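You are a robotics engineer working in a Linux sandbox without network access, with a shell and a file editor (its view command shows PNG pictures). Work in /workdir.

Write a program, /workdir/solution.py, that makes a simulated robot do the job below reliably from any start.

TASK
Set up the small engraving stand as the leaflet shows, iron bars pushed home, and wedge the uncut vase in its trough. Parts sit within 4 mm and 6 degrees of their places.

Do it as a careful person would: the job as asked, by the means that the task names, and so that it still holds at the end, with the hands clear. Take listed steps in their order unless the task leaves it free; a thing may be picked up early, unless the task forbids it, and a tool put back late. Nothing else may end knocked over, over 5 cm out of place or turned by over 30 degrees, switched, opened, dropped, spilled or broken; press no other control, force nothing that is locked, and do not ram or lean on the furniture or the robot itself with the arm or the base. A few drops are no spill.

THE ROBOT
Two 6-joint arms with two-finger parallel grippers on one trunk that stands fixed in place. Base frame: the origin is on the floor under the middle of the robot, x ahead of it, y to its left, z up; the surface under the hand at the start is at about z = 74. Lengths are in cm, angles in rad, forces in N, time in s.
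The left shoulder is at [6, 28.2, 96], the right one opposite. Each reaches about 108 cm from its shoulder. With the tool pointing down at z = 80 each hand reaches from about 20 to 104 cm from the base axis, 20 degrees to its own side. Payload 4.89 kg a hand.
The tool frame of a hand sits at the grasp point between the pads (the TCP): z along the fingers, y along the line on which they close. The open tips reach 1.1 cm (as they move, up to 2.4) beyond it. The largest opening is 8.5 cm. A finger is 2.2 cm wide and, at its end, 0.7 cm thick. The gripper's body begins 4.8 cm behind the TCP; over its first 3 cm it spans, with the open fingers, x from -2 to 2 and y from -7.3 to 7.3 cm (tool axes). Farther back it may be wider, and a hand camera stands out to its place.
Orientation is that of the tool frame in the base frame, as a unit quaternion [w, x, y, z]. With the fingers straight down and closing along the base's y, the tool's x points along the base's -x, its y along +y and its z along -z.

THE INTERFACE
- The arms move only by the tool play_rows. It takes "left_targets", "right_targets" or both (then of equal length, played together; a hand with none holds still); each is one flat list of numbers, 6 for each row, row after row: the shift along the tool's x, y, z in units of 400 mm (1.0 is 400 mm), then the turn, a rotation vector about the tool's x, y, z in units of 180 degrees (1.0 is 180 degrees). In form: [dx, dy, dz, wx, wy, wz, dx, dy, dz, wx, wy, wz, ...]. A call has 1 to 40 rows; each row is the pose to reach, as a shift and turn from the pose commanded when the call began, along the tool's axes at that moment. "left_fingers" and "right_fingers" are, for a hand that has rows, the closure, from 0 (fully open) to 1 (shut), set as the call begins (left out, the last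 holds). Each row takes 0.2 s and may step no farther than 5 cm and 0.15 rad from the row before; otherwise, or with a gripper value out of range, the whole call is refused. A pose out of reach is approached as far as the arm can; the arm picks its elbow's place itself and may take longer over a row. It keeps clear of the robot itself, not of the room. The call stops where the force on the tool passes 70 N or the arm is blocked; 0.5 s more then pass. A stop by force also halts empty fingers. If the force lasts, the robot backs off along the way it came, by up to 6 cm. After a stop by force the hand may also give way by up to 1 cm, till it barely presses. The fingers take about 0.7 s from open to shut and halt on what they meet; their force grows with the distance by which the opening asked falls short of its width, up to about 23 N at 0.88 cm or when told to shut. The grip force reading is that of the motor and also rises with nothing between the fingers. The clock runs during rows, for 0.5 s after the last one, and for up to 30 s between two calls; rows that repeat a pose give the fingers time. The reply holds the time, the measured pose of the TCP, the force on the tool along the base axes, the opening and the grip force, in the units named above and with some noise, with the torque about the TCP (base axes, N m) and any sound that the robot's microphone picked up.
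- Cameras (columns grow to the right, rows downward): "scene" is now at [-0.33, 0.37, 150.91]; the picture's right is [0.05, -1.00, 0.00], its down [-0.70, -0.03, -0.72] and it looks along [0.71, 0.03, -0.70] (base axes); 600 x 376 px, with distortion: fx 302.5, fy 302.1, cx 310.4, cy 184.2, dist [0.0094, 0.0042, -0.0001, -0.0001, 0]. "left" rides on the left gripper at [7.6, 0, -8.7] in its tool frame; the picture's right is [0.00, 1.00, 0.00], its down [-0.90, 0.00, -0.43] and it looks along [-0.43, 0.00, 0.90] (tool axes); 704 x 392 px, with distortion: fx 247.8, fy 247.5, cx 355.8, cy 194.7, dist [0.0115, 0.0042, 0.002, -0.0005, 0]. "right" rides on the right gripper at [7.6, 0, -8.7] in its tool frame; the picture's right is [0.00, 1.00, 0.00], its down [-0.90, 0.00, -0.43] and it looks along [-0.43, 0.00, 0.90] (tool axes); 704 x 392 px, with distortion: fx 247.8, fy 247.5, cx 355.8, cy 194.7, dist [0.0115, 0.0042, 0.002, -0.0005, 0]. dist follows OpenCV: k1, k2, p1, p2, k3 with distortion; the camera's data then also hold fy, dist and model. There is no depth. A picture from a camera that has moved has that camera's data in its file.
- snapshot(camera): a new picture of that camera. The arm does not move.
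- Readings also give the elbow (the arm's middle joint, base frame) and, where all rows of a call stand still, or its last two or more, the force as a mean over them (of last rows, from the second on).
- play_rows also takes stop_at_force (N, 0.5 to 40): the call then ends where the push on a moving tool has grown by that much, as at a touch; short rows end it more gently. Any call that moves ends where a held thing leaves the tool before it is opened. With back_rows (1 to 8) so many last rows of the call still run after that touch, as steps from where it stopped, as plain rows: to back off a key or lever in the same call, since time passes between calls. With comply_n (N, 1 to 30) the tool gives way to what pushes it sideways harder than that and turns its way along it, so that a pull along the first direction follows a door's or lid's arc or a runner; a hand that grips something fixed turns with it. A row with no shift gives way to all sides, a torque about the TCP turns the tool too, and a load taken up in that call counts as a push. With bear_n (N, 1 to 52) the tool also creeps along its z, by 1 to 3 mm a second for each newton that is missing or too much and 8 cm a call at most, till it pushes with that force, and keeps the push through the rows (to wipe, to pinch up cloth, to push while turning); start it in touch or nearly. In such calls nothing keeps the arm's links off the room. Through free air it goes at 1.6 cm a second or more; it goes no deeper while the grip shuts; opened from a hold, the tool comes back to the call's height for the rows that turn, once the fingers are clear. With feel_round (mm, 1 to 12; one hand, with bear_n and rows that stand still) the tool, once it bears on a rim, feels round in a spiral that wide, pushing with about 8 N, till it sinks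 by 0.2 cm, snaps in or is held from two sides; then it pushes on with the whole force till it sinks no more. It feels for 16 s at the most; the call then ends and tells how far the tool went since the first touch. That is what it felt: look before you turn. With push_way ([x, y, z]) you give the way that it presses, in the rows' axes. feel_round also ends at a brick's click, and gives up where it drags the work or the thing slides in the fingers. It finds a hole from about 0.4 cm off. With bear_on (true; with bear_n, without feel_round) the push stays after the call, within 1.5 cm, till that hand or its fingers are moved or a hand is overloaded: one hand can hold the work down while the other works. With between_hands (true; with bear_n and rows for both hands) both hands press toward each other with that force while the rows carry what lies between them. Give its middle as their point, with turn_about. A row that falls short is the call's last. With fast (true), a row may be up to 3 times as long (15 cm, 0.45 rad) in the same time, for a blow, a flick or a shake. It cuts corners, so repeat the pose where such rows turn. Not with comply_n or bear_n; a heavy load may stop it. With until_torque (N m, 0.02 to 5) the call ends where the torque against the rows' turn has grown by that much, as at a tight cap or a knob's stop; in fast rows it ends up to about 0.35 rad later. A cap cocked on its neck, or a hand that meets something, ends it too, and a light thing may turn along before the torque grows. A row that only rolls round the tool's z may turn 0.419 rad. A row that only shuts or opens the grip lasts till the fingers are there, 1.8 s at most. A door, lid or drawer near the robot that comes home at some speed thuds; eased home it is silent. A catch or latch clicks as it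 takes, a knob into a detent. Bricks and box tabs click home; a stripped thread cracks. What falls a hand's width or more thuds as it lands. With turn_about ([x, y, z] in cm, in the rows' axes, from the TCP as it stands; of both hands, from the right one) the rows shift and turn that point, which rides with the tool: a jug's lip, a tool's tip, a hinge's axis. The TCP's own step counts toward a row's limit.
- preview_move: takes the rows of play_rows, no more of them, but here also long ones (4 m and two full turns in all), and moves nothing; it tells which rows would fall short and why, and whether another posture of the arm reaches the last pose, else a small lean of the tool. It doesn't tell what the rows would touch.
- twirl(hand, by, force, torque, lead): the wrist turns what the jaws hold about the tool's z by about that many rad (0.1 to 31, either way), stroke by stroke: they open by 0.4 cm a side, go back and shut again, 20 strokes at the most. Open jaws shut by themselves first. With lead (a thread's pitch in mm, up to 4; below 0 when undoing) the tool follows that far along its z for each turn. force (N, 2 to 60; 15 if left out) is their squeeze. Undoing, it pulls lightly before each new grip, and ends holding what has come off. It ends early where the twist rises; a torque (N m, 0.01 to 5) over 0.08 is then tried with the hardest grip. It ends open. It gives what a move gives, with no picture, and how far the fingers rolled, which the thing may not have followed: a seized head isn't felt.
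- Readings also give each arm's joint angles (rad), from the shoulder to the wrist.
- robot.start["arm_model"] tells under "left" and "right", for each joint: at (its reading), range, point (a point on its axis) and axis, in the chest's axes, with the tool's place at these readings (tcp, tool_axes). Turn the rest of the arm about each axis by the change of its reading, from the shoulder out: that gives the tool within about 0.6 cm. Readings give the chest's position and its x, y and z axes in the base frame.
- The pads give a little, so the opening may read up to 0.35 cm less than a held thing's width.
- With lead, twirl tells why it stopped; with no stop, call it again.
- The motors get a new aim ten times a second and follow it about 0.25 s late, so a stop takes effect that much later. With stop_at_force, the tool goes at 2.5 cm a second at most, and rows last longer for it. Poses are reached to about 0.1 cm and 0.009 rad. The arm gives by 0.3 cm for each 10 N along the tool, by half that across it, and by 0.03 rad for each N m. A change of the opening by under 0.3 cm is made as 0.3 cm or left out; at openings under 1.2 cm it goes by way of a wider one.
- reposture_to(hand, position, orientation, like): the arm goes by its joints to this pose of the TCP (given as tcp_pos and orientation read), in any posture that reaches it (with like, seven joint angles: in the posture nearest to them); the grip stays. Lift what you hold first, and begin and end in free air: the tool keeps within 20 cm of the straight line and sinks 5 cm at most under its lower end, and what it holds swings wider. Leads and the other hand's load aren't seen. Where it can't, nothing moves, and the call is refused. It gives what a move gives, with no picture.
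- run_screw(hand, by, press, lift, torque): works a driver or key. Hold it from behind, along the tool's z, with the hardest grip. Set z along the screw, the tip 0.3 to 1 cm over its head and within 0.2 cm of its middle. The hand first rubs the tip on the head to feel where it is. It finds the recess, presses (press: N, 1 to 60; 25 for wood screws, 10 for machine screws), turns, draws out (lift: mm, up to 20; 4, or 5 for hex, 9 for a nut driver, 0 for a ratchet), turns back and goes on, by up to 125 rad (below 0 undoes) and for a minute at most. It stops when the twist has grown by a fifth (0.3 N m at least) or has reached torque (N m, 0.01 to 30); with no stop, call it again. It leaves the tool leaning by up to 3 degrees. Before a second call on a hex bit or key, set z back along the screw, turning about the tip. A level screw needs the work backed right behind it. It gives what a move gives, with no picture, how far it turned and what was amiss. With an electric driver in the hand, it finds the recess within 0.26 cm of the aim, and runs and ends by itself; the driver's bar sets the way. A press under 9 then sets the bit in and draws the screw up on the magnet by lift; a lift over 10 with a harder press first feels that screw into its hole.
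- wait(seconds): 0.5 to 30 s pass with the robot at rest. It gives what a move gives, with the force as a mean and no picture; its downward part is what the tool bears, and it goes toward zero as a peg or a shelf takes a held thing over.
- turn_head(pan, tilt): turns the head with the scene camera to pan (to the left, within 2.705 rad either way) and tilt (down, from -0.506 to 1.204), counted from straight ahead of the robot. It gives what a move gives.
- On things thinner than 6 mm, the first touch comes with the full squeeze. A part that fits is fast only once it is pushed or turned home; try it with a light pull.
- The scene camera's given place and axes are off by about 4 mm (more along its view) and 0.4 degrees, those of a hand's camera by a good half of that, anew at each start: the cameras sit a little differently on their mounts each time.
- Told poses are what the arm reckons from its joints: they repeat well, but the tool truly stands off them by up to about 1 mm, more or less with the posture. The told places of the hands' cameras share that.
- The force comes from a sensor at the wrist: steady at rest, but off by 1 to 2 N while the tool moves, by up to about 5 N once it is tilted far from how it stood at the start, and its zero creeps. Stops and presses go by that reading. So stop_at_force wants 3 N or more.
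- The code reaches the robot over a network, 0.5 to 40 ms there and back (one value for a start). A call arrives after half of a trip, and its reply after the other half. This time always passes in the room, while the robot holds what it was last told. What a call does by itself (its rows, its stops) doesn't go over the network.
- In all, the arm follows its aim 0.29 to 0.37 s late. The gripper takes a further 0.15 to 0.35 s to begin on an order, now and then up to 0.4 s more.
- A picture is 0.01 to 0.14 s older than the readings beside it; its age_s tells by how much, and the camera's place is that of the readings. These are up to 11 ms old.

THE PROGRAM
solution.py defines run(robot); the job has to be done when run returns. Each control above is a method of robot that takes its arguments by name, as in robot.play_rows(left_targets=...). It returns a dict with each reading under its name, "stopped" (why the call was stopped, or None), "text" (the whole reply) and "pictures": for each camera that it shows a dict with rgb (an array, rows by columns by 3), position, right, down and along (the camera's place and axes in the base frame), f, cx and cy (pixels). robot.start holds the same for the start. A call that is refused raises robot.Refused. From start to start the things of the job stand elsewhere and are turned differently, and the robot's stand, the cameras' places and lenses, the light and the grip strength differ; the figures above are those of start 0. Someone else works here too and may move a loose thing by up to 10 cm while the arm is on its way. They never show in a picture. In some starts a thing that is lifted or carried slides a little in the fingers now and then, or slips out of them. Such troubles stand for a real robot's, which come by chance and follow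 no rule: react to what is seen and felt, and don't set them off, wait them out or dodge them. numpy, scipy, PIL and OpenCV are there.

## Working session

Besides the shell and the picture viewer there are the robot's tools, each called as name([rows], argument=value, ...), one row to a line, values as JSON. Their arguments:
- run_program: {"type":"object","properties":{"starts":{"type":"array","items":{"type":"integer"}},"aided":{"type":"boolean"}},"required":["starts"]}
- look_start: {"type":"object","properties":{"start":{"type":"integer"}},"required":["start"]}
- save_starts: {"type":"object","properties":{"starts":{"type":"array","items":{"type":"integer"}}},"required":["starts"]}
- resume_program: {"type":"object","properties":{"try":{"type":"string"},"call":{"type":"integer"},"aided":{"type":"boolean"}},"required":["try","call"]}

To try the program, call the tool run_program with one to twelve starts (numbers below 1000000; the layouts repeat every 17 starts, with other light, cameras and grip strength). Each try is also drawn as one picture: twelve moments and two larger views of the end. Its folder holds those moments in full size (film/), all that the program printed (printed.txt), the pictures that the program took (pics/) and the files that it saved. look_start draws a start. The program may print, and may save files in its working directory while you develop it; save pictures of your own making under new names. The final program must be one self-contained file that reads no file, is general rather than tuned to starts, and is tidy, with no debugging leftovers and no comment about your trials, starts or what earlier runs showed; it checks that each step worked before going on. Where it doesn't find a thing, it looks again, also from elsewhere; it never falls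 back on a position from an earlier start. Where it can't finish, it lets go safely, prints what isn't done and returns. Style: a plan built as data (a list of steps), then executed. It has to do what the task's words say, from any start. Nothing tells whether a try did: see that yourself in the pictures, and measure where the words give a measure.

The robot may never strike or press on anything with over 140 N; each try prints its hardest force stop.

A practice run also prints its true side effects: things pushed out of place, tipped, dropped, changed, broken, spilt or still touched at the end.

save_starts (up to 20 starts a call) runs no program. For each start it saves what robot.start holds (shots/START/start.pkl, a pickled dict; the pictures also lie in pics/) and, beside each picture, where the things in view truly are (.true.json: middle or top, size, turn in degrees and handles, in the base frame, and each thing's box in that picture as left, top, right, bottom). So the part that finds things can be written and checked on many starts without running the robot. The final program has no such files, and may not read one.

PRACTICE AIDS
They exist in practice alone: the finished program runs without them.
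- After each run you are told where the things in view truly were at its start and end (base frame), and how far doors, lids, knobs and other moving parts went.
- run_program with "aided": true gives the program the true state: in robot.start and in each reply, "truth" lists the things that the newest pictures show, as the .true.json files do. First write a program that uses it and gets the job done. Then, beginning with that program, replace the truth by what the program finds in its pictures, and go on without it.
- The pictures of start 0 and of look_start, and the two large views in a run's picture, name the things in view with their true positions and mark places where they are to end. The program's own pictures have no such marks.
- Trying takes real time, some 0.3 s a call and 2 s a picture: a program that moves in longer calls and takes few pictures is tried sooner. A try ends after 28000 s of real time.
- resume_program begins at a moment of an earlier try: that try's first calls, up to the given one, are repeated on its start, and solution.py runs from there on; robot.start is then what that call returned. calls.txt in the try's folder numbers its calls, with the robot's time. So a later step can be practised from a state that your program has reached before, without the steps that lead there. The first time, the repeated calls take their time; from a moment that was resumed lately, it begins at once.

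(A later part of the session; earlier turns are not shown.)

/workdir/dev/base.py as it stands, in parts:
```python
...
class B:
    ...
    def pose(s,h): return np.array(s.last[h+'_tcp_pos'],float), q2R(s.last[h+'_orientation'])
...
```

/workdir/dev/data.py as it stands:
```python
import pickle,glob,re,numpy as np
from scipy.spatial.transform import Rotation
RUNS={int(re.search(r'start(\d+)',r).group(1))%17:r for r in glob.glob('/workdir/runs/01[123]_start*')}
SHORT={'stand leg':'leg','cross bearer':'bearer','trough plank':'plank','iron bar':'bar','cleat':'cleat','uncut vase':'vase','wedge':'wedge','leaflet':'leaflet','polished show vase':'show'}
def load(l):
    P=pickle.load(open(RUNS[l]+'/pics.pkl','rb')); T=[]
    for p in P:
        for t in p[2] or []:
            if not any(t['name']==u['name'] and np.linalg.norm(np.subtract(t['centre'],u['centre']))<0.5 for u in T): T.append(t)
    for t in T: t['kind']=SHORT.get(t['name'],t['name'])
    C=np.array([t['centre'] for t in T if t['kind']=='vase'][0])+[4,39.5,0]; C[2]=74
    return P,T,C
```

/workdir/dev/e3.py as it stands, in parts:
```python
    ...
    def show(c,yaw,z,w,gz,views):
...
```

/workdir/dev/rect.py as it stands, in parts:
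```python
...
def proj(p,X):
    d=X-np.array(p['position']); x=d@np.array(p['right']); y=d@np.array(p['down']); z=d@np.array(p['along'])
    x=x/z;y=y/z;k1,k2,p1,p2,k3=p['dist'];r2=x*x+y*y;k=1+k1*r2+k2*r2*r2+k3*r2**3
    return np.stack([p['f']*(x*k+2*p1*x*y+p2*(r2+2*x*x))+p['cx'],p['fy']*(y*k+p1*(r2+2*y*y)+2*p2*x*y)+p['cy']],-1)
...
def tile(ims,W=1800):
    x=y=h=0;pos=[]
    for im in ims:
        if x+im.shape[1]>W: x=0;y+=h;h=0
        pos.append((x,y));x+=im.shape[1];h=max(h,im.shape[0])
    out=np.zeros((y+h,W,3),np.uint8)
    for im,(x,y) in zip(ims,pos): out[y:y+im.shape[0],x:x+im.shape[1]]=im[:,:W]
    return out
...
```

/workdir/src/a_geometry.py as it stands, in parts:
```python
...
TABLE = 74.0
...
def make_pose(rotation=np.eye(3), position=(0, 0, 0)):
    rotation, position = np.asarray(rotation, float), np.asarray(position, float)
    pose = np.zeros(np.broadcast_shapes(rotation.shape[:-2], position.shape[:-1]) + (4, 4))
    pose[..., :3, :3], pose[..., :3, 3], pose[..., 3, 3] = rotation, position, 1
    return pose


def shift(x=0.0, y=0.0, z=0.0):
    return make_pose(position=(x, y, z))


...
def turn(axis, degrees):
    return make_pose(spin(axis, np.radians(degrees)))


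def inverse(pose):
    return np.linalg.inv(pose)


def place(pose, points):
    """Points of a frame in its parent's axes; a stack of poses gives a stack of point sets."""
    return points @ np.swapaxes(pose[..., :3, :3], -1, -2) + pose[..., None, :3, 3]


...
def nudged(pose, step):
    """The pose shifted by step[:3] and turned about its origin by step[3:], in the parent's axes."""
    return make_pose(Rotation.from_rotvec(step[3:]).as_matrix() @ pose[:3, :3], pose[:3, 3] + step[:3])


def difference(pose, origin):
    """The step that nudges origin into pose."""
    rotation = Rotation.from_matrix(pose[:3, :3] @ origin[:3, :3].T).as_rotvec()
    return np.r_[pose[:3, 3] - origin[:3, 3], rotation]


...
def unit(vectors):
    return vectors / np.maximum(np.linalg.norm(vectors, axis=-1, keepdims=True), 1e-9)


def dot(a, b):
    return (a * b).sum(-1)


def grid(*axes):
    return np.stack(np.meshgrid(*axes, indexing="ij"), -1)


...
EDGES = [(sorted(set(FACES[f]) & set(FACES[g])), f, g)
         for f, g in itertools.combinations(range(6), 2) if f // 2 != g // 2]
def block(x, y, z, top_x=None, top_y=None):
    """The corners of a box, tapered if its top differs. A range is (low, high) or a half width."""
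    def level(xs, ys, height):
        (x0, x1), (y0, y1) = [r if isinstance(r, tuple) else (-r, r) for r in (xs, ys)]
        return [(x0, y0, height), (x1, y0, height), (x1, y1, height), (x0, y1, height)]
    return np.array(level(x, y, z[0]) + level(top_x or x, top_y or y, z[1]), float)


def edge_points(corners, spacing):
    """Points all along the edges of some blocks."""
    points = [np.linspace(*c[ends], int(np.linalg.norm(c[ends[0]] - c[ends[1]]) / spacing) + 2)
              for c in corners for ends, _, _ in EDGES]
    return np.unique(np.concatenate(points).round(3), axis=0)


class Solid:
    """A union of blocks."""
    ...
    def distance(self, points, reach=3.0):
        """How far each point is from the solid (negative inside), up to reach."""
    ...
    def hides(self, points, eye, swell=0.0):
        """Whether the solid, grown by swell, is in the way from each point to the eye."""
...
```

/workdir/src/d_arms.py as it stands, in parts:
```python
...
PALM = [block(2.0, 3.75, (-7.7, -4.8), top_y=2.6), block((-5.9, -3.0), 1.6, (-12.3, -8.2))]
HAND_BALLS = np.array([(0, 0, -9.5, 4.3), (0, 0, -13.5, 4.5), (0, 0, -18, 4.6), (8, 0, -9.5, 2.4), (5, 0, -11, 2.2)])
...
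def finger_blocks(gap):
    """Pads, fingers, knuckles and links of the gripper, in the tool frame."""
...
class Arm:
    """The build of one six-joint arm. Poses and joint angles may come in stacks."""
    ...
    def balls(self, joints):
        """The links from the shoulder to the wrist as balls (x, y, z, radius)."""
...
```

View /workdir/pics/a.png

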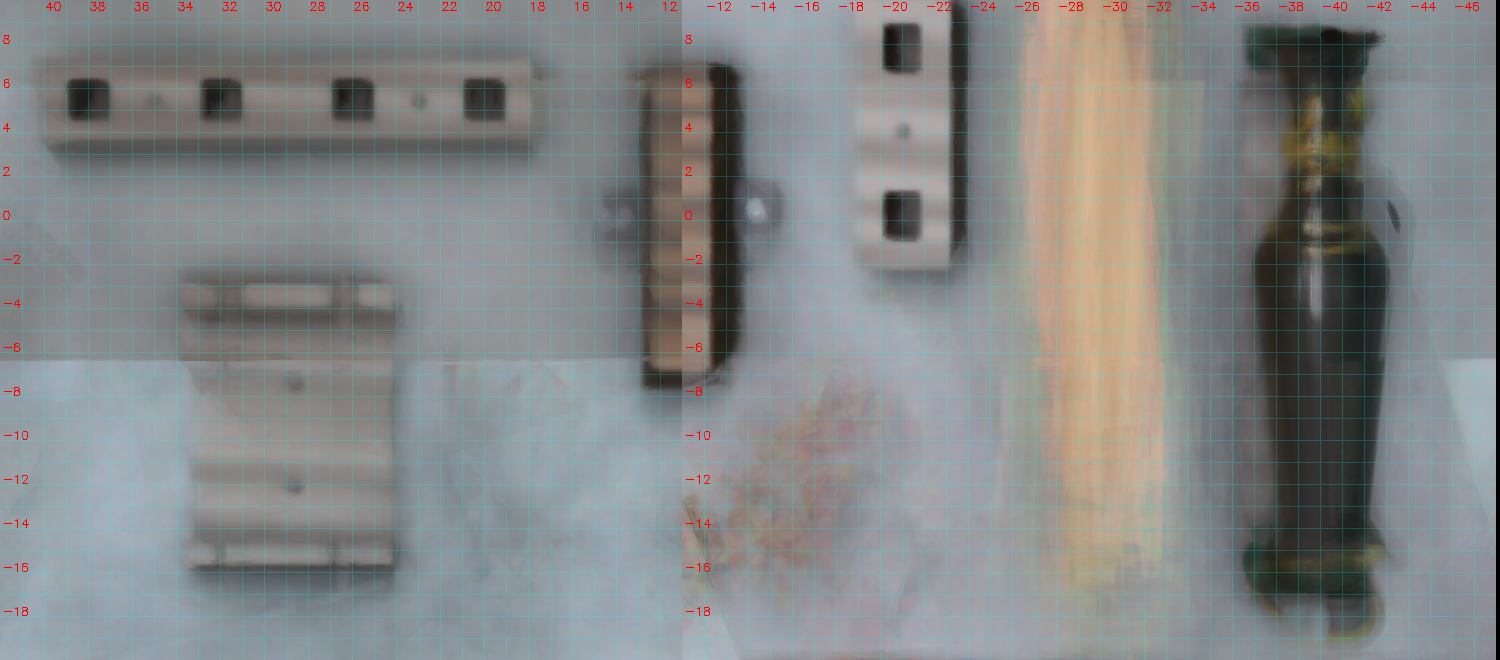

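```bash
cd /workdir/src && cat > b_shapes.py <<'E'


# ---------------------------------------------------------------- shapes


class Shape:
    """A thing made of blocks, each of some material, with holes cut in it."""
    swell = -0.04

    def __init__(self, pieces, holes=(), rounding=0.0, spacing=0.45):
        self.materials = [material for material, _ in pieces]
        self.solid = Solid([corners for _, corners in pieces])
        self.holes = Solid(holes) if len(holes) else None
        self.points = edge_points(self.solid.corners, max(1.2, 2 * spacing))
        self.rounding, self.spacing = rounding, spacing
        self.edges = self.find_edges()

    def material_at(self, points):
        """The name of the material at each point, empty where there is air."""
        names = np.full(len(points), "", object)
        for material, corners in zip(self.materials, self.solid.corners):
            names[Solid(corners).distance(points) < 0] = material
        if self.holes:
            names[self.holes.distance(points) < 0] = ""
        return names

    def find_edges(self):
        """Rows of point, tangent and both face normals along the edges that show."""
        rows = []
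        for solid in filter(None, (self.solid, self.holes)):
            for corners, normals in zip(solid.corners, solid.normals):
                for (i, j), f, g in EDGES:
                    length = np.linalg.norm(corners[j] - corners[i])
                    count = int(length / self.spacing) if length > 0.8 else 0
                    for share in np.linspace(0.3 / length, 1 - 0.3 / length, count):
                        rows.append([corners[i] + share * (corners[j] - corners[i]),
                                     unit(corners[j] - corners[i]), normals[f], normals[g]])
        rows = np.array(rows)
        signs = np.array([(1, 1), (1, -1), (-1, -1), (-1, 1)])
        around = np.array([self.material_at(rows[:, 0] + 0.06 * (a * rows[:, 2] + b * rows[:, 3])) for a, b in signs])
        filled = (around != "").T
        count = filled.sum(1)
        seam = (count == 2) & np.array([len(set(names)) == 3 for names in around.T])
        facing = np.where((count == 1)[:, None], -signs[filled.argmax(1)], signs[filled.argmin(1)])
        rows[:, 2:] *= facing[:, :, None]
        mixed = np.array([len(set(names)) > 2 for names in around.T])
        keep = (count == 1) | seam | ((count == 3) & mixed)
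        self.convex = (count == 1)[keep]
        return rows[keep]

    def outline(self, eye):
        """Points and tangents of the edges seen from an eye in the shape's frame, and which lie on its contour."""
        points, tangents, first, second = np.moveaxis(self.edges, 1, 0)
        rays = unit(eye - points)
        facing = np.sort([dot(rays, first), dot(rays, second)], 0)
        contour = self.convex & (facing[0] < 0.05)
        seen = np.where(contour, facing[1] > 0.1, facing[0] > 0.15)
        outward = unit(first + second)
        across = unit(np.cross(tangents, rays))
        across *= np.sign(dot(across, outward))[:, None]
        bulge = np.where(contour[:, None], across, outward) - first - second
        points = points + self.rounding * self.convex[:, None] * bulge
        seen &= ~self.solid.hides(points + 0.02 * outward + 0.3 * rays, eye, self.swell)
        return points[seen], np.cross(rays, across)[seen], across[seen], contour[seen]


class Lathed(Shape):
    """A thing turned about its z axis, given by a profile of (z, radius) and by its rims."""

    def __init__(self, material, profile, rims, spacing=0.45):
        self.profile, self.rims = np.array(profile, float), rims
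        half = np.array([(-1.12, 0), (-0.56, 0.97), (0.56, 0.97), (1.12, 0)])
        pieces = [(material, np.r_[np.c_[side * r0 * half, [z0] * 4], np.c_[side * r1 * half, [z1] * 4]])
                  for (z0, r0), (z1, r1) in zip(profile, profile[1:]) if z1 > z0 for side in (1, -1)]
        self.swell = -0.2 * self.profile[:, 1].max()
        super().__init__(pieces, spacing=spacing)

    def find_edges(self):
        """Rows of z, radius and slope along the profile."""
        return np.array([(z0 + share * (z1 - z0), r0 + share * (r1 - r0), (r1 - r0) / (z1 - z0))
                         for (z0, r0), (z1, r1) in zip(self.profile, self.profile[1:]) if z1 > z0
                         for count in [max(1, int((z1 - z0) / self.spacing))]
                         for share in (np.arange(count) + 0.5) / count])

    def outline(self, eye):
        z, radius, slope = self.edges.T
        cosine = (radius + slope * (eye[2] - z)) / np.hypot(*eye[:2])
        z, radius, slope, cosine = [np.tile(a[np.abs(cosine) < 0.95], 2) for a in (z, radius, slope, cosine)]
        angle = np.arctan2(eye[1], eye[0]) + np.arccos(cosine) * np.repeat((1, -1), len(z) // 2)
        radial = np.c_[np.cos(angle), np.sin(angle), 0 * angle]
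        points, across = [radius[:, None] * radial + z[:, None] * Z], [unit(radial - slope[:, None] * Z)]
        contour = [np.ones(len(z), bool)]
        for z, radius, side in self.rims:
            angle = np.linspace(0, 2 * np.pi, max(16, int(12 * radius)), endpoint=False)
            radial = np.c_[np.cos(angle), np.sin(angle), 0 * angle]
            rim = radius * radial + z * Z
            rays = unit(eye - rim)
            facing = np.sort([dot(rays, radial), side * rays[:, 2]], 0)
            normal = unit(np.cross(np.cross(Z, radial), rays))
            normal *= np.sign(dot(normal, radial + side * Z))[:, None]
            seen = (facing[1] > 0.05) & (facing[0] < 0.2)
            points, across, contour = points + [rim[seen]], across + [normal[seen]], contour + [seen[seen]]
        points, across, contour = map(np.concatenate, (points, across, contour))
        seen = ~self.solid.hides(points, eye, self.swell)
        return points[seen], np.cross(unit(eye - points), across)[seen], across[seen], contour[seen]


def tenon(x, y, shoulder, end):
    """The two blocks of a light tenon with its chamfered end."""
    chamfer = end - 0.25 * np.sign(end - shoulder)
    inset = [(r[0] + 0.25, r[1] - 0.25) if isinstance(r, tuple) else r - 0.25 for r in (x, y)]
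    return [block(x, y, (shoulder, chamfer)), block(x, y, (chamfer, end), *inset)]


def around(middle, half):
    return (middle - half, middle + half)


def of(material, blocks):
    return [(material, corners) for corners in blocks]


MORTISES = [(x, y) for x in (4.5, -4.5) for y in (8.5, -8.5)]

SHAPES = {
    "base": Shape([("walnut", block(7.0, 12.5, (0, 2.8))), ("white", block((-6.8, -4.6), 3.6, (2.8, 2.85)))],
                  [block(around(x, 0.85), around(y, 0.85), (1.0, 3.0)) for x, y in MORTISES]),
    "leg": Shape([("walnut", block(1.4, 1.4, (-4, 4)))] + of("pine", tenon(0.8, 0.8, 4, 5.6) + tenon(0.8, 0.8, -4, -5.6)),
                 rounding=0.1),
    "bearer": Shape(of("walnut", [block(1.6, 6.2, (-2.7, -0.3)), block(1.6, (2.9, 6.2), (-0.3, 2.4)),
                                  block(1.6, (-6.2, -2.9), (-0.3, 2.4)),
                                  block(1.6, (2.9, 6.2), (2.4, 2.7), top_y=(3.2, 6.2)),
                                  block(1.6, (-6.2, -2.9), (2.4, 2.7), top_y=(-6.2, -3.2))])
                    + [("pine", block(0.38, 0.38, (-0.3, 0.7)))],
                    [block(0.85, around(y, 0.85), (-3, -1)) for y in (4.5, -4.5)], rounding=0.05),
    "plank": Shape([("pine", block(15.6, 2.8, (-2.1, 2.1)))],
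                   [block(around(x, 0.75), 1.05, (0.2, 2.3)) for x in (13.45, -13.45)], rounding=0.05, spacing=0.6),
    "bar": Lathed("iron", [(-8.75, 0.5), (-4.3, 0.5), (-4.3, 0.8), (-3.9, 0.8), (-3.9, 0.5), (8.25, 0.5), (8.75, 0.25)],
                  [(-8.75, 0.5, -1), (-4.3, 0.8, -1), (-3.9, 0.8, 1), (8.75, 0.25, 1)]),
    "cleat": Shape([("walnut", block(1.2, 2.4, (-1.5, 3.3)))] + of("walnut", tenon(0.7, 1.0, -1.5, -3.3)), rounding=0.1),
    "wedge": Shape([("red", block((-1.4, 0.4), 1.4, (-2.6, 4.4), top_x=1.4))]
                   + of("red", tenon((-1.1, 0.3), 1.0, -2.6, -4.4)), rounding=0.05),
    "vase": Lathed("black", [(-12.05, 2.85), (-11.5, 2.85), (-10, 1.85), (2, 2.9), (3.9, 2.2), (5.5, 1.25), (9, 1.2),
                             (12.05, 2.95)], [(-12.05, 2.85, -1), (12.05, 2.95, 1)]),
    "leaflet": Shape([("white", block((-9.6, -9.3), 21, (0, 26.5), top_x=(-0.2, 0.1)))], spacing=1.5),
    "leg rack": Shape([("beige", block((3.7, 7.3), (18.2, 40.6), (0, 2.0)))],
                      [block(around(5.5, 0.9), around(y, 0.9), (0.3, 2.2)) for y in (20.4, 26.4, 32.4, 38.4)], spacing=0.6),
    "small rack": Shape([("beige", block((-2.1, 10.0), (-22.4, -18.4), (0, 2.2)))],
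                        [block(around(x, 1.1), around(-20.4, 0.8), (0.3, 2.4)) for x in (0.2, 7.8)], spacing=0.6),
    "tray": Shape(of("beige", [block((-15.8, -3.0), (24.4, 33.6), (0, 0.5)), block((-4.0, -3.0), (24.4, 33.6), (0.5, 2.0)),
                               block((-15.8, -14.8), (24.4, 33.6), (0.5, 2.0))]), spacing=0.6),
    "cradle": Shape([("beige", block((-16.5, 8.5), (-42.8, -36.2), (0, 0.5))),
                     ("black", block((-16.5, -14.5), (-42.8, -36.2), (0.5, 2.2))),
                     ("black", block((6.5, 8.5), (-42.8, -36.2), (0.5, 2.2)))], spacing=0.6),
}
E
cat > c_views.py <<'E'


# ---------------------------------------------------------------- pictures


class View:
    """A picture freed of lens distortion, with its camera's pose and the pixels that the robot does not cover."""

    def __init__(self, camera, picture, robot_blocks):
        self.camera = camera
        axes = np.array([picture[key] for key in ("right", "down", "along")], float).T
        self.told = make_pose(Rotation.from_matrix(axes).as_matrix(), picture["position"])
        self.pose = self.told
        self.lens = np.array([[picture["f"], 0, picture["cx"]],
                              [0, picture.get("fy", picture["f"]), picture["cy"]], [0, 0, 1]], float)
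        self.size = picture["rgb"].shape[1::-1]
        maps = cv2.initUndistortRectifyMap(self.lens, np.array(picture.get("dist", [0] * 5), float), None,
                                           self.lens, self.size, cv2.CV_32FC1)
        self.rgb = cv2.remap(np.ascontiguousarray(picture["rgb"]), *maps, cv2.INTER_CUBIC,
                             borderMode=cv2.BORDER_REPLICATE)
        inside = (maps[0] > 2) & (maps[0] < self.size[0] - 3) & (maps[1] > 2) & (maps[1] < self.size[1] - 3)
        self.clear = inside & ~self.cover(robot_blocks, 3)

    @property
    def eye(self):
        return self.pose[:3, 3]

    def project(self, points):
        """Pixels and depths of points."""
        local = (points - self.eye) @ self.pose[:3, :3]
        depth = np.maximum(local[..., 2], 0.05)
        return local[..., :2] / depth[..., None] * self.lens.diagonal()[:2] + self.lens[:2, 2], depth

    def cover(self, hulls, border=0):
        """The pixels covered by some convex point sets."""
        mask = np.zeros(self.size[::-1], np.uint8)
        for points in hulls:
            pixels, depth = self.project(points)
            if depth.max() > 1:
                hull = cv2.convexHull(np.round(8 * pixels.clip(-3e4, 3e4)).astype(np.int32))
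                cv2.fillConvexPoly(mask, hull, 1, shift=3)
        return cv2.dilate(mask, np.ones((2 * border + 1,) * 2, np.uint8)) > 0

    def shows(self, points):
        pixels, depth = self.project(points)
        column, row = np.moveaxis(np.round(pixels).clip(0, np.subtract(self.size, 1)).astype(int), -1, 0)
        return self.clear[row, column] & (depth > 3)
E
cd ..; cat > dev/lib.py <<'E'
import sys,glob,time;sys.path.insert(0,'/workdir/dev')
for _f in sorted(glob.glob('/workdir/src/[a-y]_*.py')): exec(compile(open(_f).read(),_f,'exec'))
from data import load,RUNS
from rect import tile
np.set_printoptions(suppress=True,precision=2,linewidth=200)
def tp(r,h):
    q=r[h+'_orientation']; return make_pose(Rotation.from_quat([*q[1:],q[0]]).as_matrix(),r[h+'_tcp_pos'])
BALL=unit(np.array([p for p in itertools.product((-1,0,1),repeat=3) if any(p)],float))*1.08
def mkview(c,p,r,A):
    hulls=[]
    for h in('left','right'):
        T=tp(r,h); hulls+=list(place(T,np.array(finger_blocks(r[h+'_finger_gap'])+PALM)))
        if h!=c:
            B=np.r_[np.c_[place(T,HAND_BALLS[:,:3]),HAND_BALLS[:,3]],A[h].balls(np.delete(r[h+'_joint angles'],2))]
            hulls+=[b[:3]+b[3]*BALL for b in B]
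    return View(c,p,hulls)
def views(l):
    P,T,C=load(l); A={h:Arm(h,P[0][3]) for h in('left','right')}
    return [mkview(c,p,r,A) for c,p,t,r in P],T,C
def draw(v,bodies,K=2,gamma=.7,box=None):
    im=cv2.resize((255*(v.rgb[:,:,::-1]/255.)**gamma).astype(np.uint8),None,fx=K,fy=K,interpolation=cv2.INTER_CUBIC)
    m=cv2.resize(v.clear.astype(np.uint8),None,fx=K,fy=K,interpolation=0)==0; im[m]=im[m]//2+np.uint8([60,0,0])
    for k,T in bodies:
        p,t,a,c=SHAPES[k].outline(place(inverse(T),v.eye[None])[0]); u,d=v.project(place(T,p))
        for x,cc in zip(((u+.5)*K-.5).clip(-9,9999),c): cv2.circle(im,np.round(x).astype(int).tolist(),1 if K>2 else 0,(0,255,255) if cc else (255,255,0),-1)
    return im
def upright(T,C):
    B=[(k,shift(*C)) for k in('base','leg rack','small rack','tray','cradle')]
    for t in T:
        k=t['kind']
        if k in('leg','bearer','plank','cleat') and t['tilt']==0: 
            dy={'bearer':90 if 0 else 0}.get(k,0); B.append((k,shift(*t['centre'])@turn(Z,t['yaw']+dy)))
        if k=='vase': B.append((k,shift(*t['centre'])@turn(Y,90)))
        if k=='leaflet': B.append((k,shift(*t['centre'][:2],74)@turn(Z,t['yaw']+90)))
        if k=='wedge': B.append((k,shift(*t['centre'])@turn(Z,t['yaw'])@turn(Y,-90)))
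        if k=='bar': B.append((k,shift(*t['centre'])@turn(Z,t['yaw'])@turn(X,-90)))
    return B
E
cat > /tmp/t.py <<'E'
exec(open('dev/lib.py').read())
V,T,C=views(1); B=upright(T,C)
ims=[draw(V[i],B)[::-1,::-1][:660,250:1150] for i in (3+2,3+9,3+12,3+14)]
cv2.imwrite('pics/a.png',tile(ims))
E
python3 /tmp/t.py && echo ok
```

```text
ok
```

View /workdir/pics/a.png

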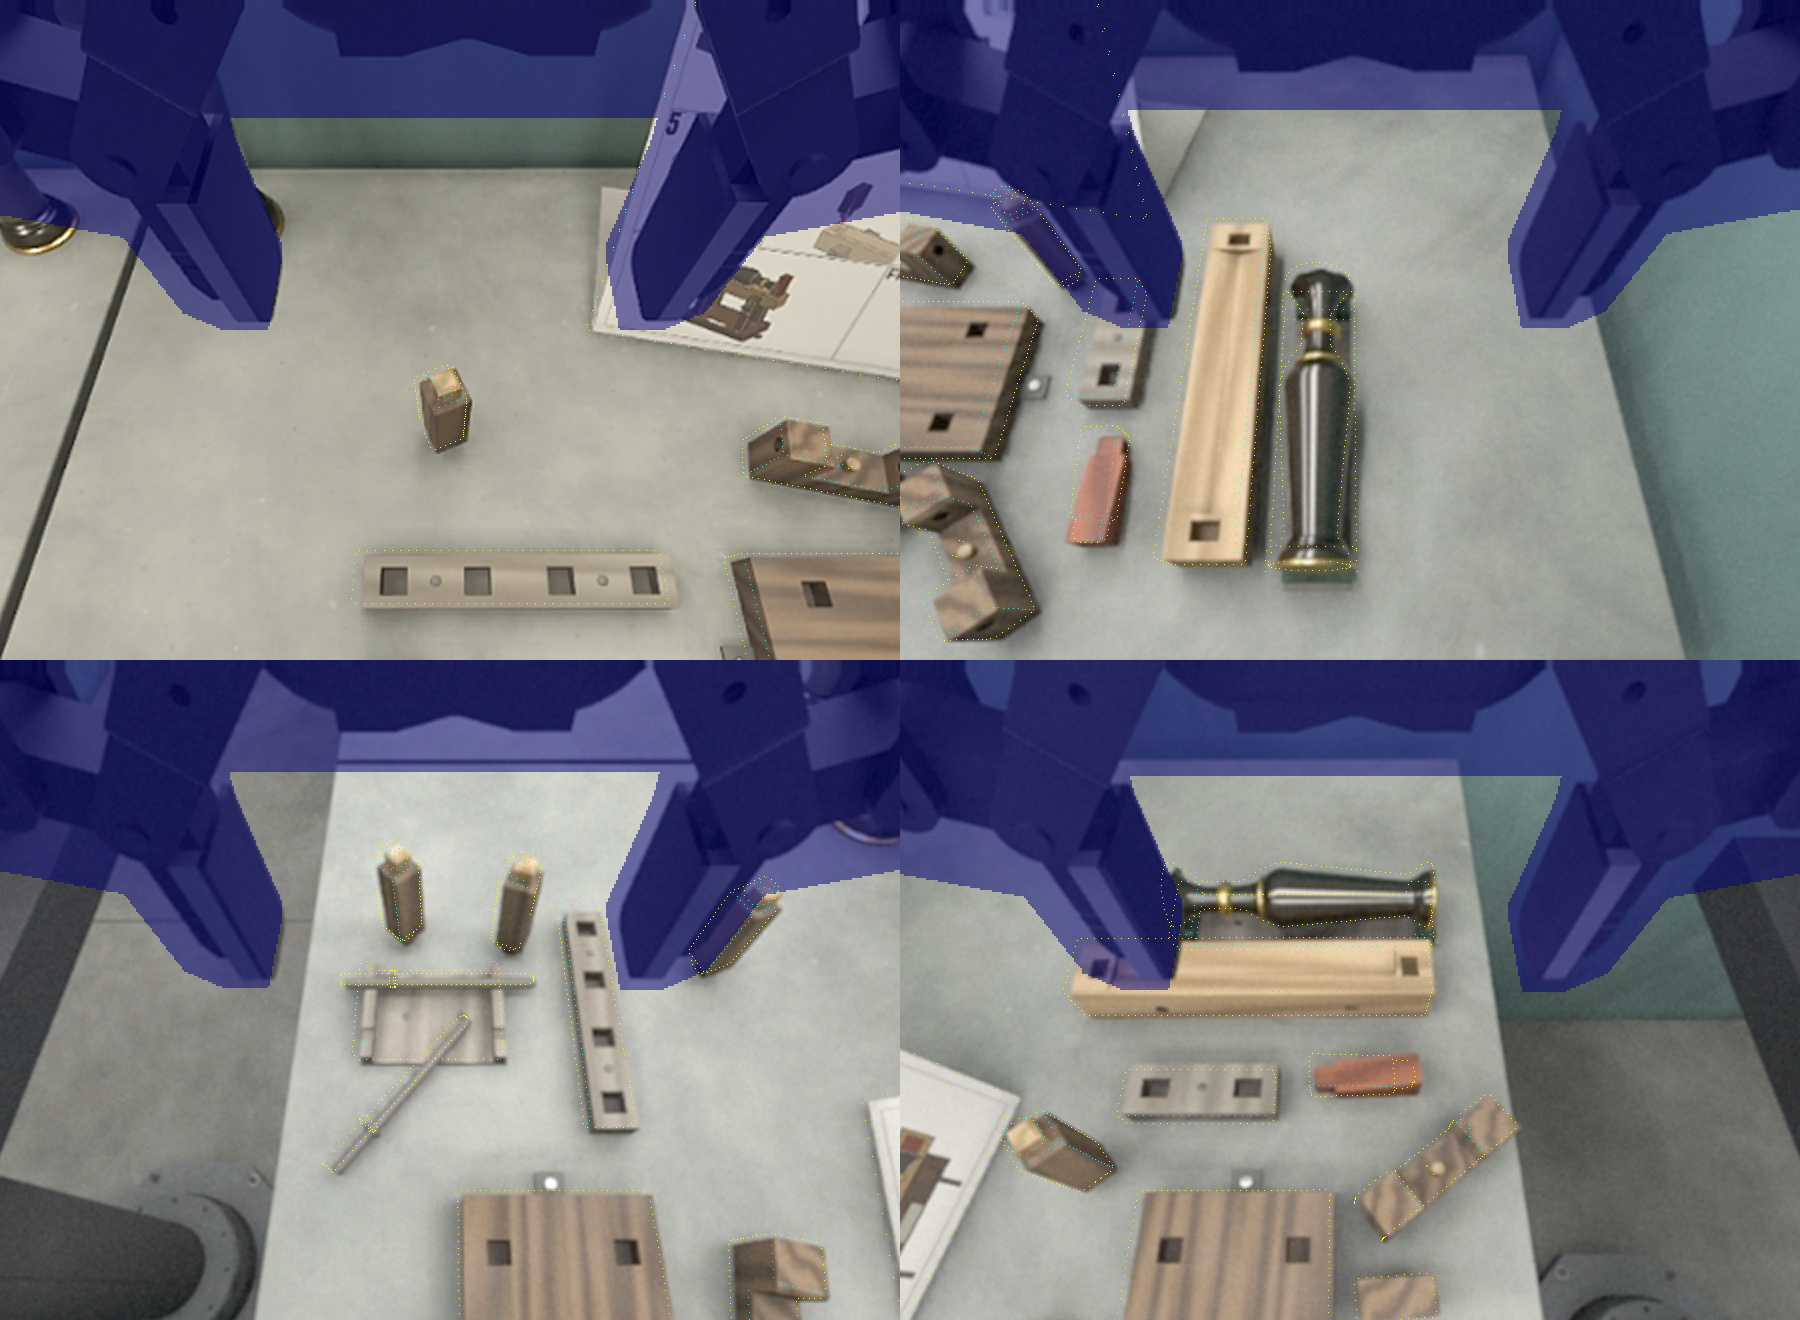

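```bash
cd /workdir/src && cat > c_views.py <<'E'


# ---------------------------------------------------------------- pictures

CONTRAST = np.array([[1 / 3, 1 / 3, 1 / 3], [3, -3, 0], [1, 1, -2]], np.float32)


class Camera:
    """What has been learnt about a camera: how it truly sits on its mount, and the colour it gives the table."""

    def __init__(self, name):
        self.name, self.mount, self.white = name, np.eye(4), None


class View:
    """A picture freed of lens distortion, with its camera's pose and the pixels that the robot leaves clear."""

    def __init__(self, camera, picture, robot_hulls):
        self.camera, self.robot_hulls, self.slip = camera, robot_hulls, np.eye(4)
        axes = np.array([picture[key] for key in ("right", "down", "along")], float).T
        self.told = make_pose(Rotation.from_matrix(axes).as_matrix(), picture["position"])
        self.lens = np.array([[picture["f"], 0, picture["cx"]],
                              [0, picture.get("fy", picture["f"]), picture["cy"]], [0, 0, 1]], float)
        self.size = picture["rgb"].shape[1::-1]
        columns, rows = cv2.initUndistortRectifyMap(self.lens, np.array(picture.get("dist", [0] * 5), float),
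                                                    None, self.lens, self.size, cv2.CV_32FC1)
        self.rgb = cv2.remap(np.ascontiguousarray(picture["rgb"]), columns, rows, cv2.INTER_CUBIC,
                             borderMode=cv2.BORDER_REPLICATE)
        self.framed = (columns > 3) & (columns < self.size[0] - 4) & (rows > 3) & (rows < self.size[1] - 4)
        self.refresh()

    def refresh(self):
        self.locate()
        self.clear = self.framed & ~self.cover(self.robot_hulls, 4)

    def locate(self):
        self.pose = self.told @ self.camera.mount @ self.slip
        self.eye = self.pose[:3, 3]

    def project(self, points):
        """Pixels and depths of points."""
        local = (points - self.eye) @ self.pose[:3, :3]
        depth = np.maximum(local[..., 2], 0.05)
        return local[..., :2] / depth[..., None] * self.lens.diagonal()[:2] + self.lens[:2, 2], depth

    def cover(self, hulls, border=0):
        """The pixels covered by some convex point sets."""
        mask = np.zeros(self.size[::-1], np.uint8)
        for points in hulls:
            pixels, depth = self.project(points)
            if depth.max() > 1:
                hull = cv2.convexHull(np.round(8 * pixels.clip(-3e4, 3e4)).astype(np.int32))
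                cv2.fillConvexPoly(mask, hull, 1, shift=3)
        return cv2.dilate(mask, np.ones((2 * border + 1,) * 2, np.uint8)) > 0

    def shows(self, points):
        pixels, depth = self.project(points)
        column, row = np.moveaxis(np.round(pixels).clip(0, np.subtract(self.size, 1)).astype(int), -1, 0)
        return self.clear[row, column] & (depth > 3)

    def table_colours(self):
        """The pixels at a spread of points on the table."""
        points = grid(np.arange(58, 96, 1.5), np.arange(-56, 56, 1.5), [TABLE]).reshape(-1, 3)
        column, row = self.project(points[self.shows(points)])[0].round().astype(int).T
        return self.rgb[row, column]

    def colours(self, pixels):
        """The colours at an array of pixel rows, in units of the table's."""
        columns, rows = np.moveaxis(pixels.astype(np.float32), -1, 0)
        image = cv2.GaussianBlur(self.rgb.astype(np.float32), (0, 0), 0.6)
        return cv2.remap(image, columns, rows, cv2.INTER_LINEAR, borderMode=cv2.BORDER_REPLICATE) / self.camera.white


def balance(views):
    """Takes the commonest colour on the table as each camera's white."""
    for camera in {view.camera for view in views}:
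        logs = np.log(np.concatenate([v.table_colours() for v in views if v.camera is camera]) + 1.0)
        level = logs.mean(1, keepdims=True)
        tints = (logs - level)[level[:, 0] > np.median(level) - 0.3]
        tint = np.median(tints, 0)
        for width in (0.05, 0.03, 0.02, 0.02):
            tint = np.average(tints, 0, np.exp(-0.5 * ((tints - tint) ** 2).sum(1) / width ** 2) + 1e-9)
        plain = np.linalg.norm(logs - level - tint, axis=1) < 0.04
        camera.white = np.exp(tint + np.median(level[plain])).astype(np.float32)


# ---------------------------------------------------------------- fitting shapes to edges


@dataclass(eq=False)
class Body:
    """A thing in the room. Its state is fixed, loose, held or seated."""
    kind: str
    pose: np.ndarray
    state: str = "loose"

    @property
    def shape(self):
        return SHAPES[self.kind]

    @property
    def corners(self):
        return place(self.pose, self.shape.solid.corners)

    @property
    def position(self):
        return self.pose[:3, 3]


def solid_of(bodies):
    return Solid(np.concatenate([np.zeros((0, 8, 3))] + [body.corners for body in bodies]))


class Edges:
    """A body's outline in one view, with the picture's edge strength on a short line across each of its points."""

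    def __init__(self, body, view, others, reach):
        points, tangents, across, contour = body.shape.outline(place(inverse(body.pose), view.eye[None])[0])
        points, tangents, across = place(body.pose, points), tangents @ body.pose[:3, :3].T, across @ body.pose[:3, :3].T
        seen = view.shows(points)
        seen[seen] = ~others.hides(points[seen] + 0.5 * unit(view.eye - points[seen]), view.eye)
        self.body, self.view, self.points, self.contour = body, view, points[seen], contour[seen]
        self.count = len(self.points)
        if not self.count:
            return
        pixels, depth = view.project(self.points)
        along = view.project(self.points + 0.15 * tangents[seen])[0] - pixels
        normal = unit(along)[:, ::-1] * (1, -1)
        normal *= np.sign(dot(normal, view.project(self.points + 0.15 * across[seen])[0] - pixels))[:, None]
        self.slope = np.stack([dot(normal, view.project(self.points + 0.01 * axis)[0] - pixels) / 0.01
                               for axis in (X, Y, Z)], 1)
        self.reach = int(np.clip(reach * view.lens[0, 0] / depth.mean(), 3, 45))
        steps = np.arange(-self.reach - 2, self.reach + 3)[:, None] * normal[:, None]
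        lines = np.concatenate([(pixels + side * along)[:, None] + steps for side in (-1, 0, 1)])
        self.colours = view.colours(lines).reshape(3, self.count, -1, 3).mean(0)
        tones = self.colours @ CONTRAST.T
        level = (tones[:, 2:, 0] + tones[:, :-2, 0]) / 2
        self.strength = np.linalg.norm(tones[:, 2:] - tones[:, :-2], axis=2) / (level + 0.3)
        self.offsets = np.arange(-self.reach - 1, self.reach + 2)

    def motion(self, centre):
        """Pixels by which each point moves across its edge for a step about a centre."""
        return np.c_[self.slope, np.cross(self.points - centre, self.slope)]

    def match(self, expected, width):
        """The offset of the likeliest edge near the expected one for each point, and how much to trust it."""
        before, here, after = self.strength[:, :-2], self.strength[:, 1:-1], self.strength[:, 2:]
        peak = (here > before) & (here >= after)
        offsets = self.offsets[1:-1] + 0.5 * (before - after) / np.minimum(before - 2 * here + after, -1e-6) * peak
        trust = peak * here ** 2 / (here ** 2 + 0.1 ** 2)
        likely = trust * np.sqrt(here) / (1 + ((offsets - expected[:, None]) / width) ** 2) ** 2
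        best = np.arange(self.count), likely.argmax(1)
        found = offsets[best]
        return found, trust[best] / (1 + ((found - expected) / width) ** 2) ** 2 * np.where(self.contour, 1, 0.6)


def freedom(across=1.0, up=1.0, tilt=10.0, yaw=10.0):
    """A basis of the steps that a body is expected to make, in cm and degrees."""
    return np.diag([across, across, up, *np.radians([tilt, tilt, yaw])])


def gather(body, views, bodies, reach):
    others = solid_of([b for b in bodies if b is not body])
    return [edges for edges in (Edges(body, view, others, reach) for view in views) if edges.count > 3]


def adjust(freedoms, views, bodies, widths=(2.0, 1.2, 0.8), calibrate=False):
    """Moves bodies within their freedoms, the views a little and perhaps the cameras' mounts, till edges agree."""
    starts = {body: body.pose for body in freedoms}
    cameras = list({view.camera: None for view in views}) if calibrate else []
    things = list(freedoms) + views + cameras
    slot = {thing: slice(6 * i, 6 * i + 6) for i, thing in enumerate(things)}
    bases = {**freedoms, **{view: freedom(0.03, 0.03, 0.04, 0.04) for view in views},
             **{camera: freedom(0.25, 0.25, 0.25, 0.25) for camera in cameras}}
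    state = np.zeros(6 * len(things))
    for camera in cameras:
        state[slot[camera]] = np.linalg.solve(bases[camera], difference(camera.mount, np.eye(4)))
    for width in widths:
        terms = []
        for edges in (e for body in freedoms for e in gather(body, views, bodies, 0.35 * width)):
            body, view = edges.body, edges.view
            own = -(edges.motion(view.eye).reshape(-1, 2, 3) @ view.pose[:3, :3]).reshape(-1, 6)
            movers = [(body, edges.motion(body.position)), (view, own)] + [(view.camera, own)] * calibrate
            terms.append((edges, np.r_[tuple(slot[thing] for thing, _ in movers)],
                          np.hstack([motion @ bases[thing] for thing, motion in movers])))
        step = np.zeros_like(state)
        for _ in range(4):
            normal, pull = np.eye(len(state)), -state.copy()
            for edges, index, motion in terms:
                found, trust = edges.match(motion @ step[index], width)
                weighted = motion.T * trust / 1.2 ** 2
                normal[np.ix_(index, index)] += weighted @ motion
                pull[index] += weighted @ found
            step = np.linalg.solve(normal, pull)
        state += step
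        for body in freedoms:
            body.pose = nudged(starts[body], bases[body] @ state[slot[body]])
        for camera in cameras:
            camera.mount = nudged(np.eye(4), bases[camera] @ state[slot[camera]])
        for view in views:
            view.slip = nudged(np.eye(4), bases[view] @ state[slot[view]])
            view.locate()
E
cd ..; python3 - <<'E'
s=open('dev/lib.py').read()
s=s.replace("return View(c,p,hulls)","return View(A['cams'][c],p,hulls)")
s=s.replace("    return [mkview(c,p,r,A) for c,p,t,r in P],T,C","    A['cams']={c:Camera(c) for c in('left','right','scene')}\n    V=[mkview(c,p,r,A) for c,p,t,r in P]; balance(V)\n    return V,T,C")
s=s.replace("turn(Z,t['yaw'])@turn(Y,-90)","turn(Z,t['yaw']+180)@turn(Y,-90)")
open('dev/lib.py','w').write(s)
E
cat > /tmp/t.py <<'E'
exec(open('dev/lib.py').read())
for l in (1,11,9):
    V,T,C=views(l); V=V[4:]; B=[Body(k,p) for k,p in upright(T,C)]; P0={b:b.pose for b in B}; t=time.time()
    F={b:freedom(.02,.02,.1,.3) for b in B if b.kind in('base','leg','bearer','plank','cleat')}
    adjust(F,V,B,(4,3,2,1.2,.8),True); print(l,time.time()-t)
    for c in {v.camera for v in V}: d=difference(c.mount,np.eye(4)); print(c.name,d[:3],np.degrees(d[3:]),c.white)
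    print('slip',np.std([difference(v.slip,np.eye(4))*[1,1,1,57,57,57] for v in V],0).round(3))
    for v in V: v.refresh()
    F={b:freedom(1,1,5,5) for b in B}
    adjust(F,V,B,(2,1.2,.8),False)
    for b in B: d=difference(b.pose,P0[b]); print('  ',b.kind,d[:3],np.degrees(d[3:]).round(1))
    if l==1:
        ims=[draw(V[i],[(b.kind,b.pose) for b in B],3)[::-1,::-1][300:900,600:1500] for i in (3,5,8,10)]
        cv2.imwrite('pics/a.png',tile(ims))
E
python3 /tmp/t.py && echo ok
```

```text
1 2.2827494144439697
left [0.33 0.2  0.17] [-0.11 -0.01  0.15] [150.69 148.99 132.29]
right [ 0.16  0.03 -0.32] [-0.37  0.22  0.13] [154.43 157.2  148.4 ]
slip [0.02 0.02 0.01 0.03 0.03 0.01]
   base [ 0.01 -0.08 -0.09] [ 0.   0.3 -0. ]
   leg rack [ 0.08 -0.38 -0.14] [-0.1 -1.5 -0. ]
   small rack [-0.12 -0.59 -0.85] [-2.4 -0.5  0.3]
   tray [ 0.    0.21 -1.08] [ 1.7 -0.4 -0.1]
   cradle [-1.52  0.52  0.58] [ 0.5 -2.7  2.2]
   leg [-0.06  0.03 -0.04] [0.  0.1 1.9]
   leg [ 0.07 -0.12 -0.04] [-0.3 -0.1  0.2]
   leg [-0.   -0.02 -0.02] [-0.1  0.1  0.6]
   leg [ 0.03 -0.01 -0.05] [ 0.2 -0.2  0.3]
   bearer [ 0.03 -0.08 -0.09] [-0.2 -0.6  0.1]
   bearer [-0.03 -0.07  0.  ] [0.  0.1 0.2]
   plank [ 0.03 -0.15  0.03] [-1.1  0.2  0.1]
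   bar [-0.06 -0.01 -0.04] [ 0.  -0.1  0.2]
   bar [ 0.03  0.05 -0.09] [ 0.8 -0.6  0.7]
   cleat [ 0.03 -0.14 -0.08] [-0.3 -0.  -0.6]
   vase [-0.12 -0.17 -0.27] [ 0.  -0.4 -0.2]
   wedge [-0.   -0.08 -0.  ] [-2.1 -0.  -0.1]
   leaflet [-0.07 -0.06 -0.72] [1.  7.  0.1]
11 1.3255422115325928
left [ 0.04 -0.17  0.24] [0.12 0.22 0.08] [175.04 178.34 162.56]
right [-0.13  0.1  -0.48] [-0.25 -0.13  0.06] [173.57 176.31 159.88]
slip [0.01 0.01 0.01 0.01 0.02 0.01]
   base [-0.   -0.04 -0.06] [ 0.1  0.3 -0.1]
   leg rack [ 0.04 -0.36 -0.04] [-0.3 -1.1 -0.1]
   small rack [-0.16 -0.55 -1.31] [-3.8 -1.1  0.5]
   tray [-0.09  0.19 -0.95] [ 1.3 -0.4 -0.3]
   cradle [-2.72  0.25 -0.49] [-0.4 -2.7  4.1]
   leg [-0.04  0.05 -0.01] [-0.1 -0.2 -1.1]
   leg [-0.02 -0.02 -0.06] [-0.1  0.3  1. ]
   leg [ 0.03  0.05 -0.01] [0.1 0.1 0. ]
   bearer [ 0.03  0.04 -0.06] [-0.2 -0.4  0.4]
   bearer [-0.04  0.03 -0.06] [-0.2  0.3  0.4]
   plank [0.01 0.02 0.13] [1.5 0.1 0.6]
   bar [-0.06  0.   -0.04] [-1.1  1.  -0.1]
   bar [ 0.01 -0.04 -0.15] [1.6 0.1 0.2]
   cleat [-0.03 -0.01 -0.08] [-1.  -0.1  0.7]
   vase [-0.14 -0.1  -0.27] [ 0.  -0.7 -0.1]
   wedge [-0.   -0.43 -0.01] [-11.6  -5.7  -1.1]
   leaflet [-0.05 -0.08  0.6 ] [ 0.1 -0.2  0.4]
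9 1.4964191913604736
left [0.09 0.04 0.15] [-0.15 -0.21  0.07] [177.35 185.9  178.74]
right [ 0.05  0.23 -0.33] [0.07 0.22 0.26] [161.77 173.98 172.27]
slip [0.01 0.01 0.01 0.02 0.02 0.01]
   base [-0.04 -0.02 -0.09] [0.1 0.3 0. ]
   leg rack [ 0.05 -0.32 -0.23] [ 0. -2. -0.]
   small rack [-0.16 -0.56 -1.06] [-3.  -0.6  0.3]
   tray [-0.42  0.09 -1.38] [ 2.6 -0.8 -1. ]
   cradle [ 1.3  -0.67 -0.8 ] [-0.8  3.4 -2. ]
   leg [-0.09  0.06  0.02] [ 0.1 -0.1 -0.3]
   leg [ 0.07 -0.01 -0.05] [-0.1 -0.3  2. ]
   leg [-0.1   0.07 -0.01] [ 0.3  0.1 -0.8]
   bearer [-0.06  0.02 -0.04] [-0.1  0.2  0.1]
   bearer [-0.03 -0.03 -0.03] [-0.2  0.3 -0.6]
   plank [-0.02 -0.09  0.01] [-1.   0.1 -0.5]
   bar [-0.05  0.03 -0.16] [ 1.2 -0.1  0.5]
   bar [-0.05  0.1  -0.24] [1.  0.2 0.3]
   cleat [-0.01  0.03 -0.1 ] [ 0.2 -0.8 -1.3]
   vase [-0.12 -0.1  -0.23] [ 0.  -0.6 -0.1]
   wedge [-0.3  -0.05  0.05] [-1.   2.6 -0.4]
   leaflet [-0.01  0.01  0.58] [ 0.1 -0.8 -0.1]
ok
```

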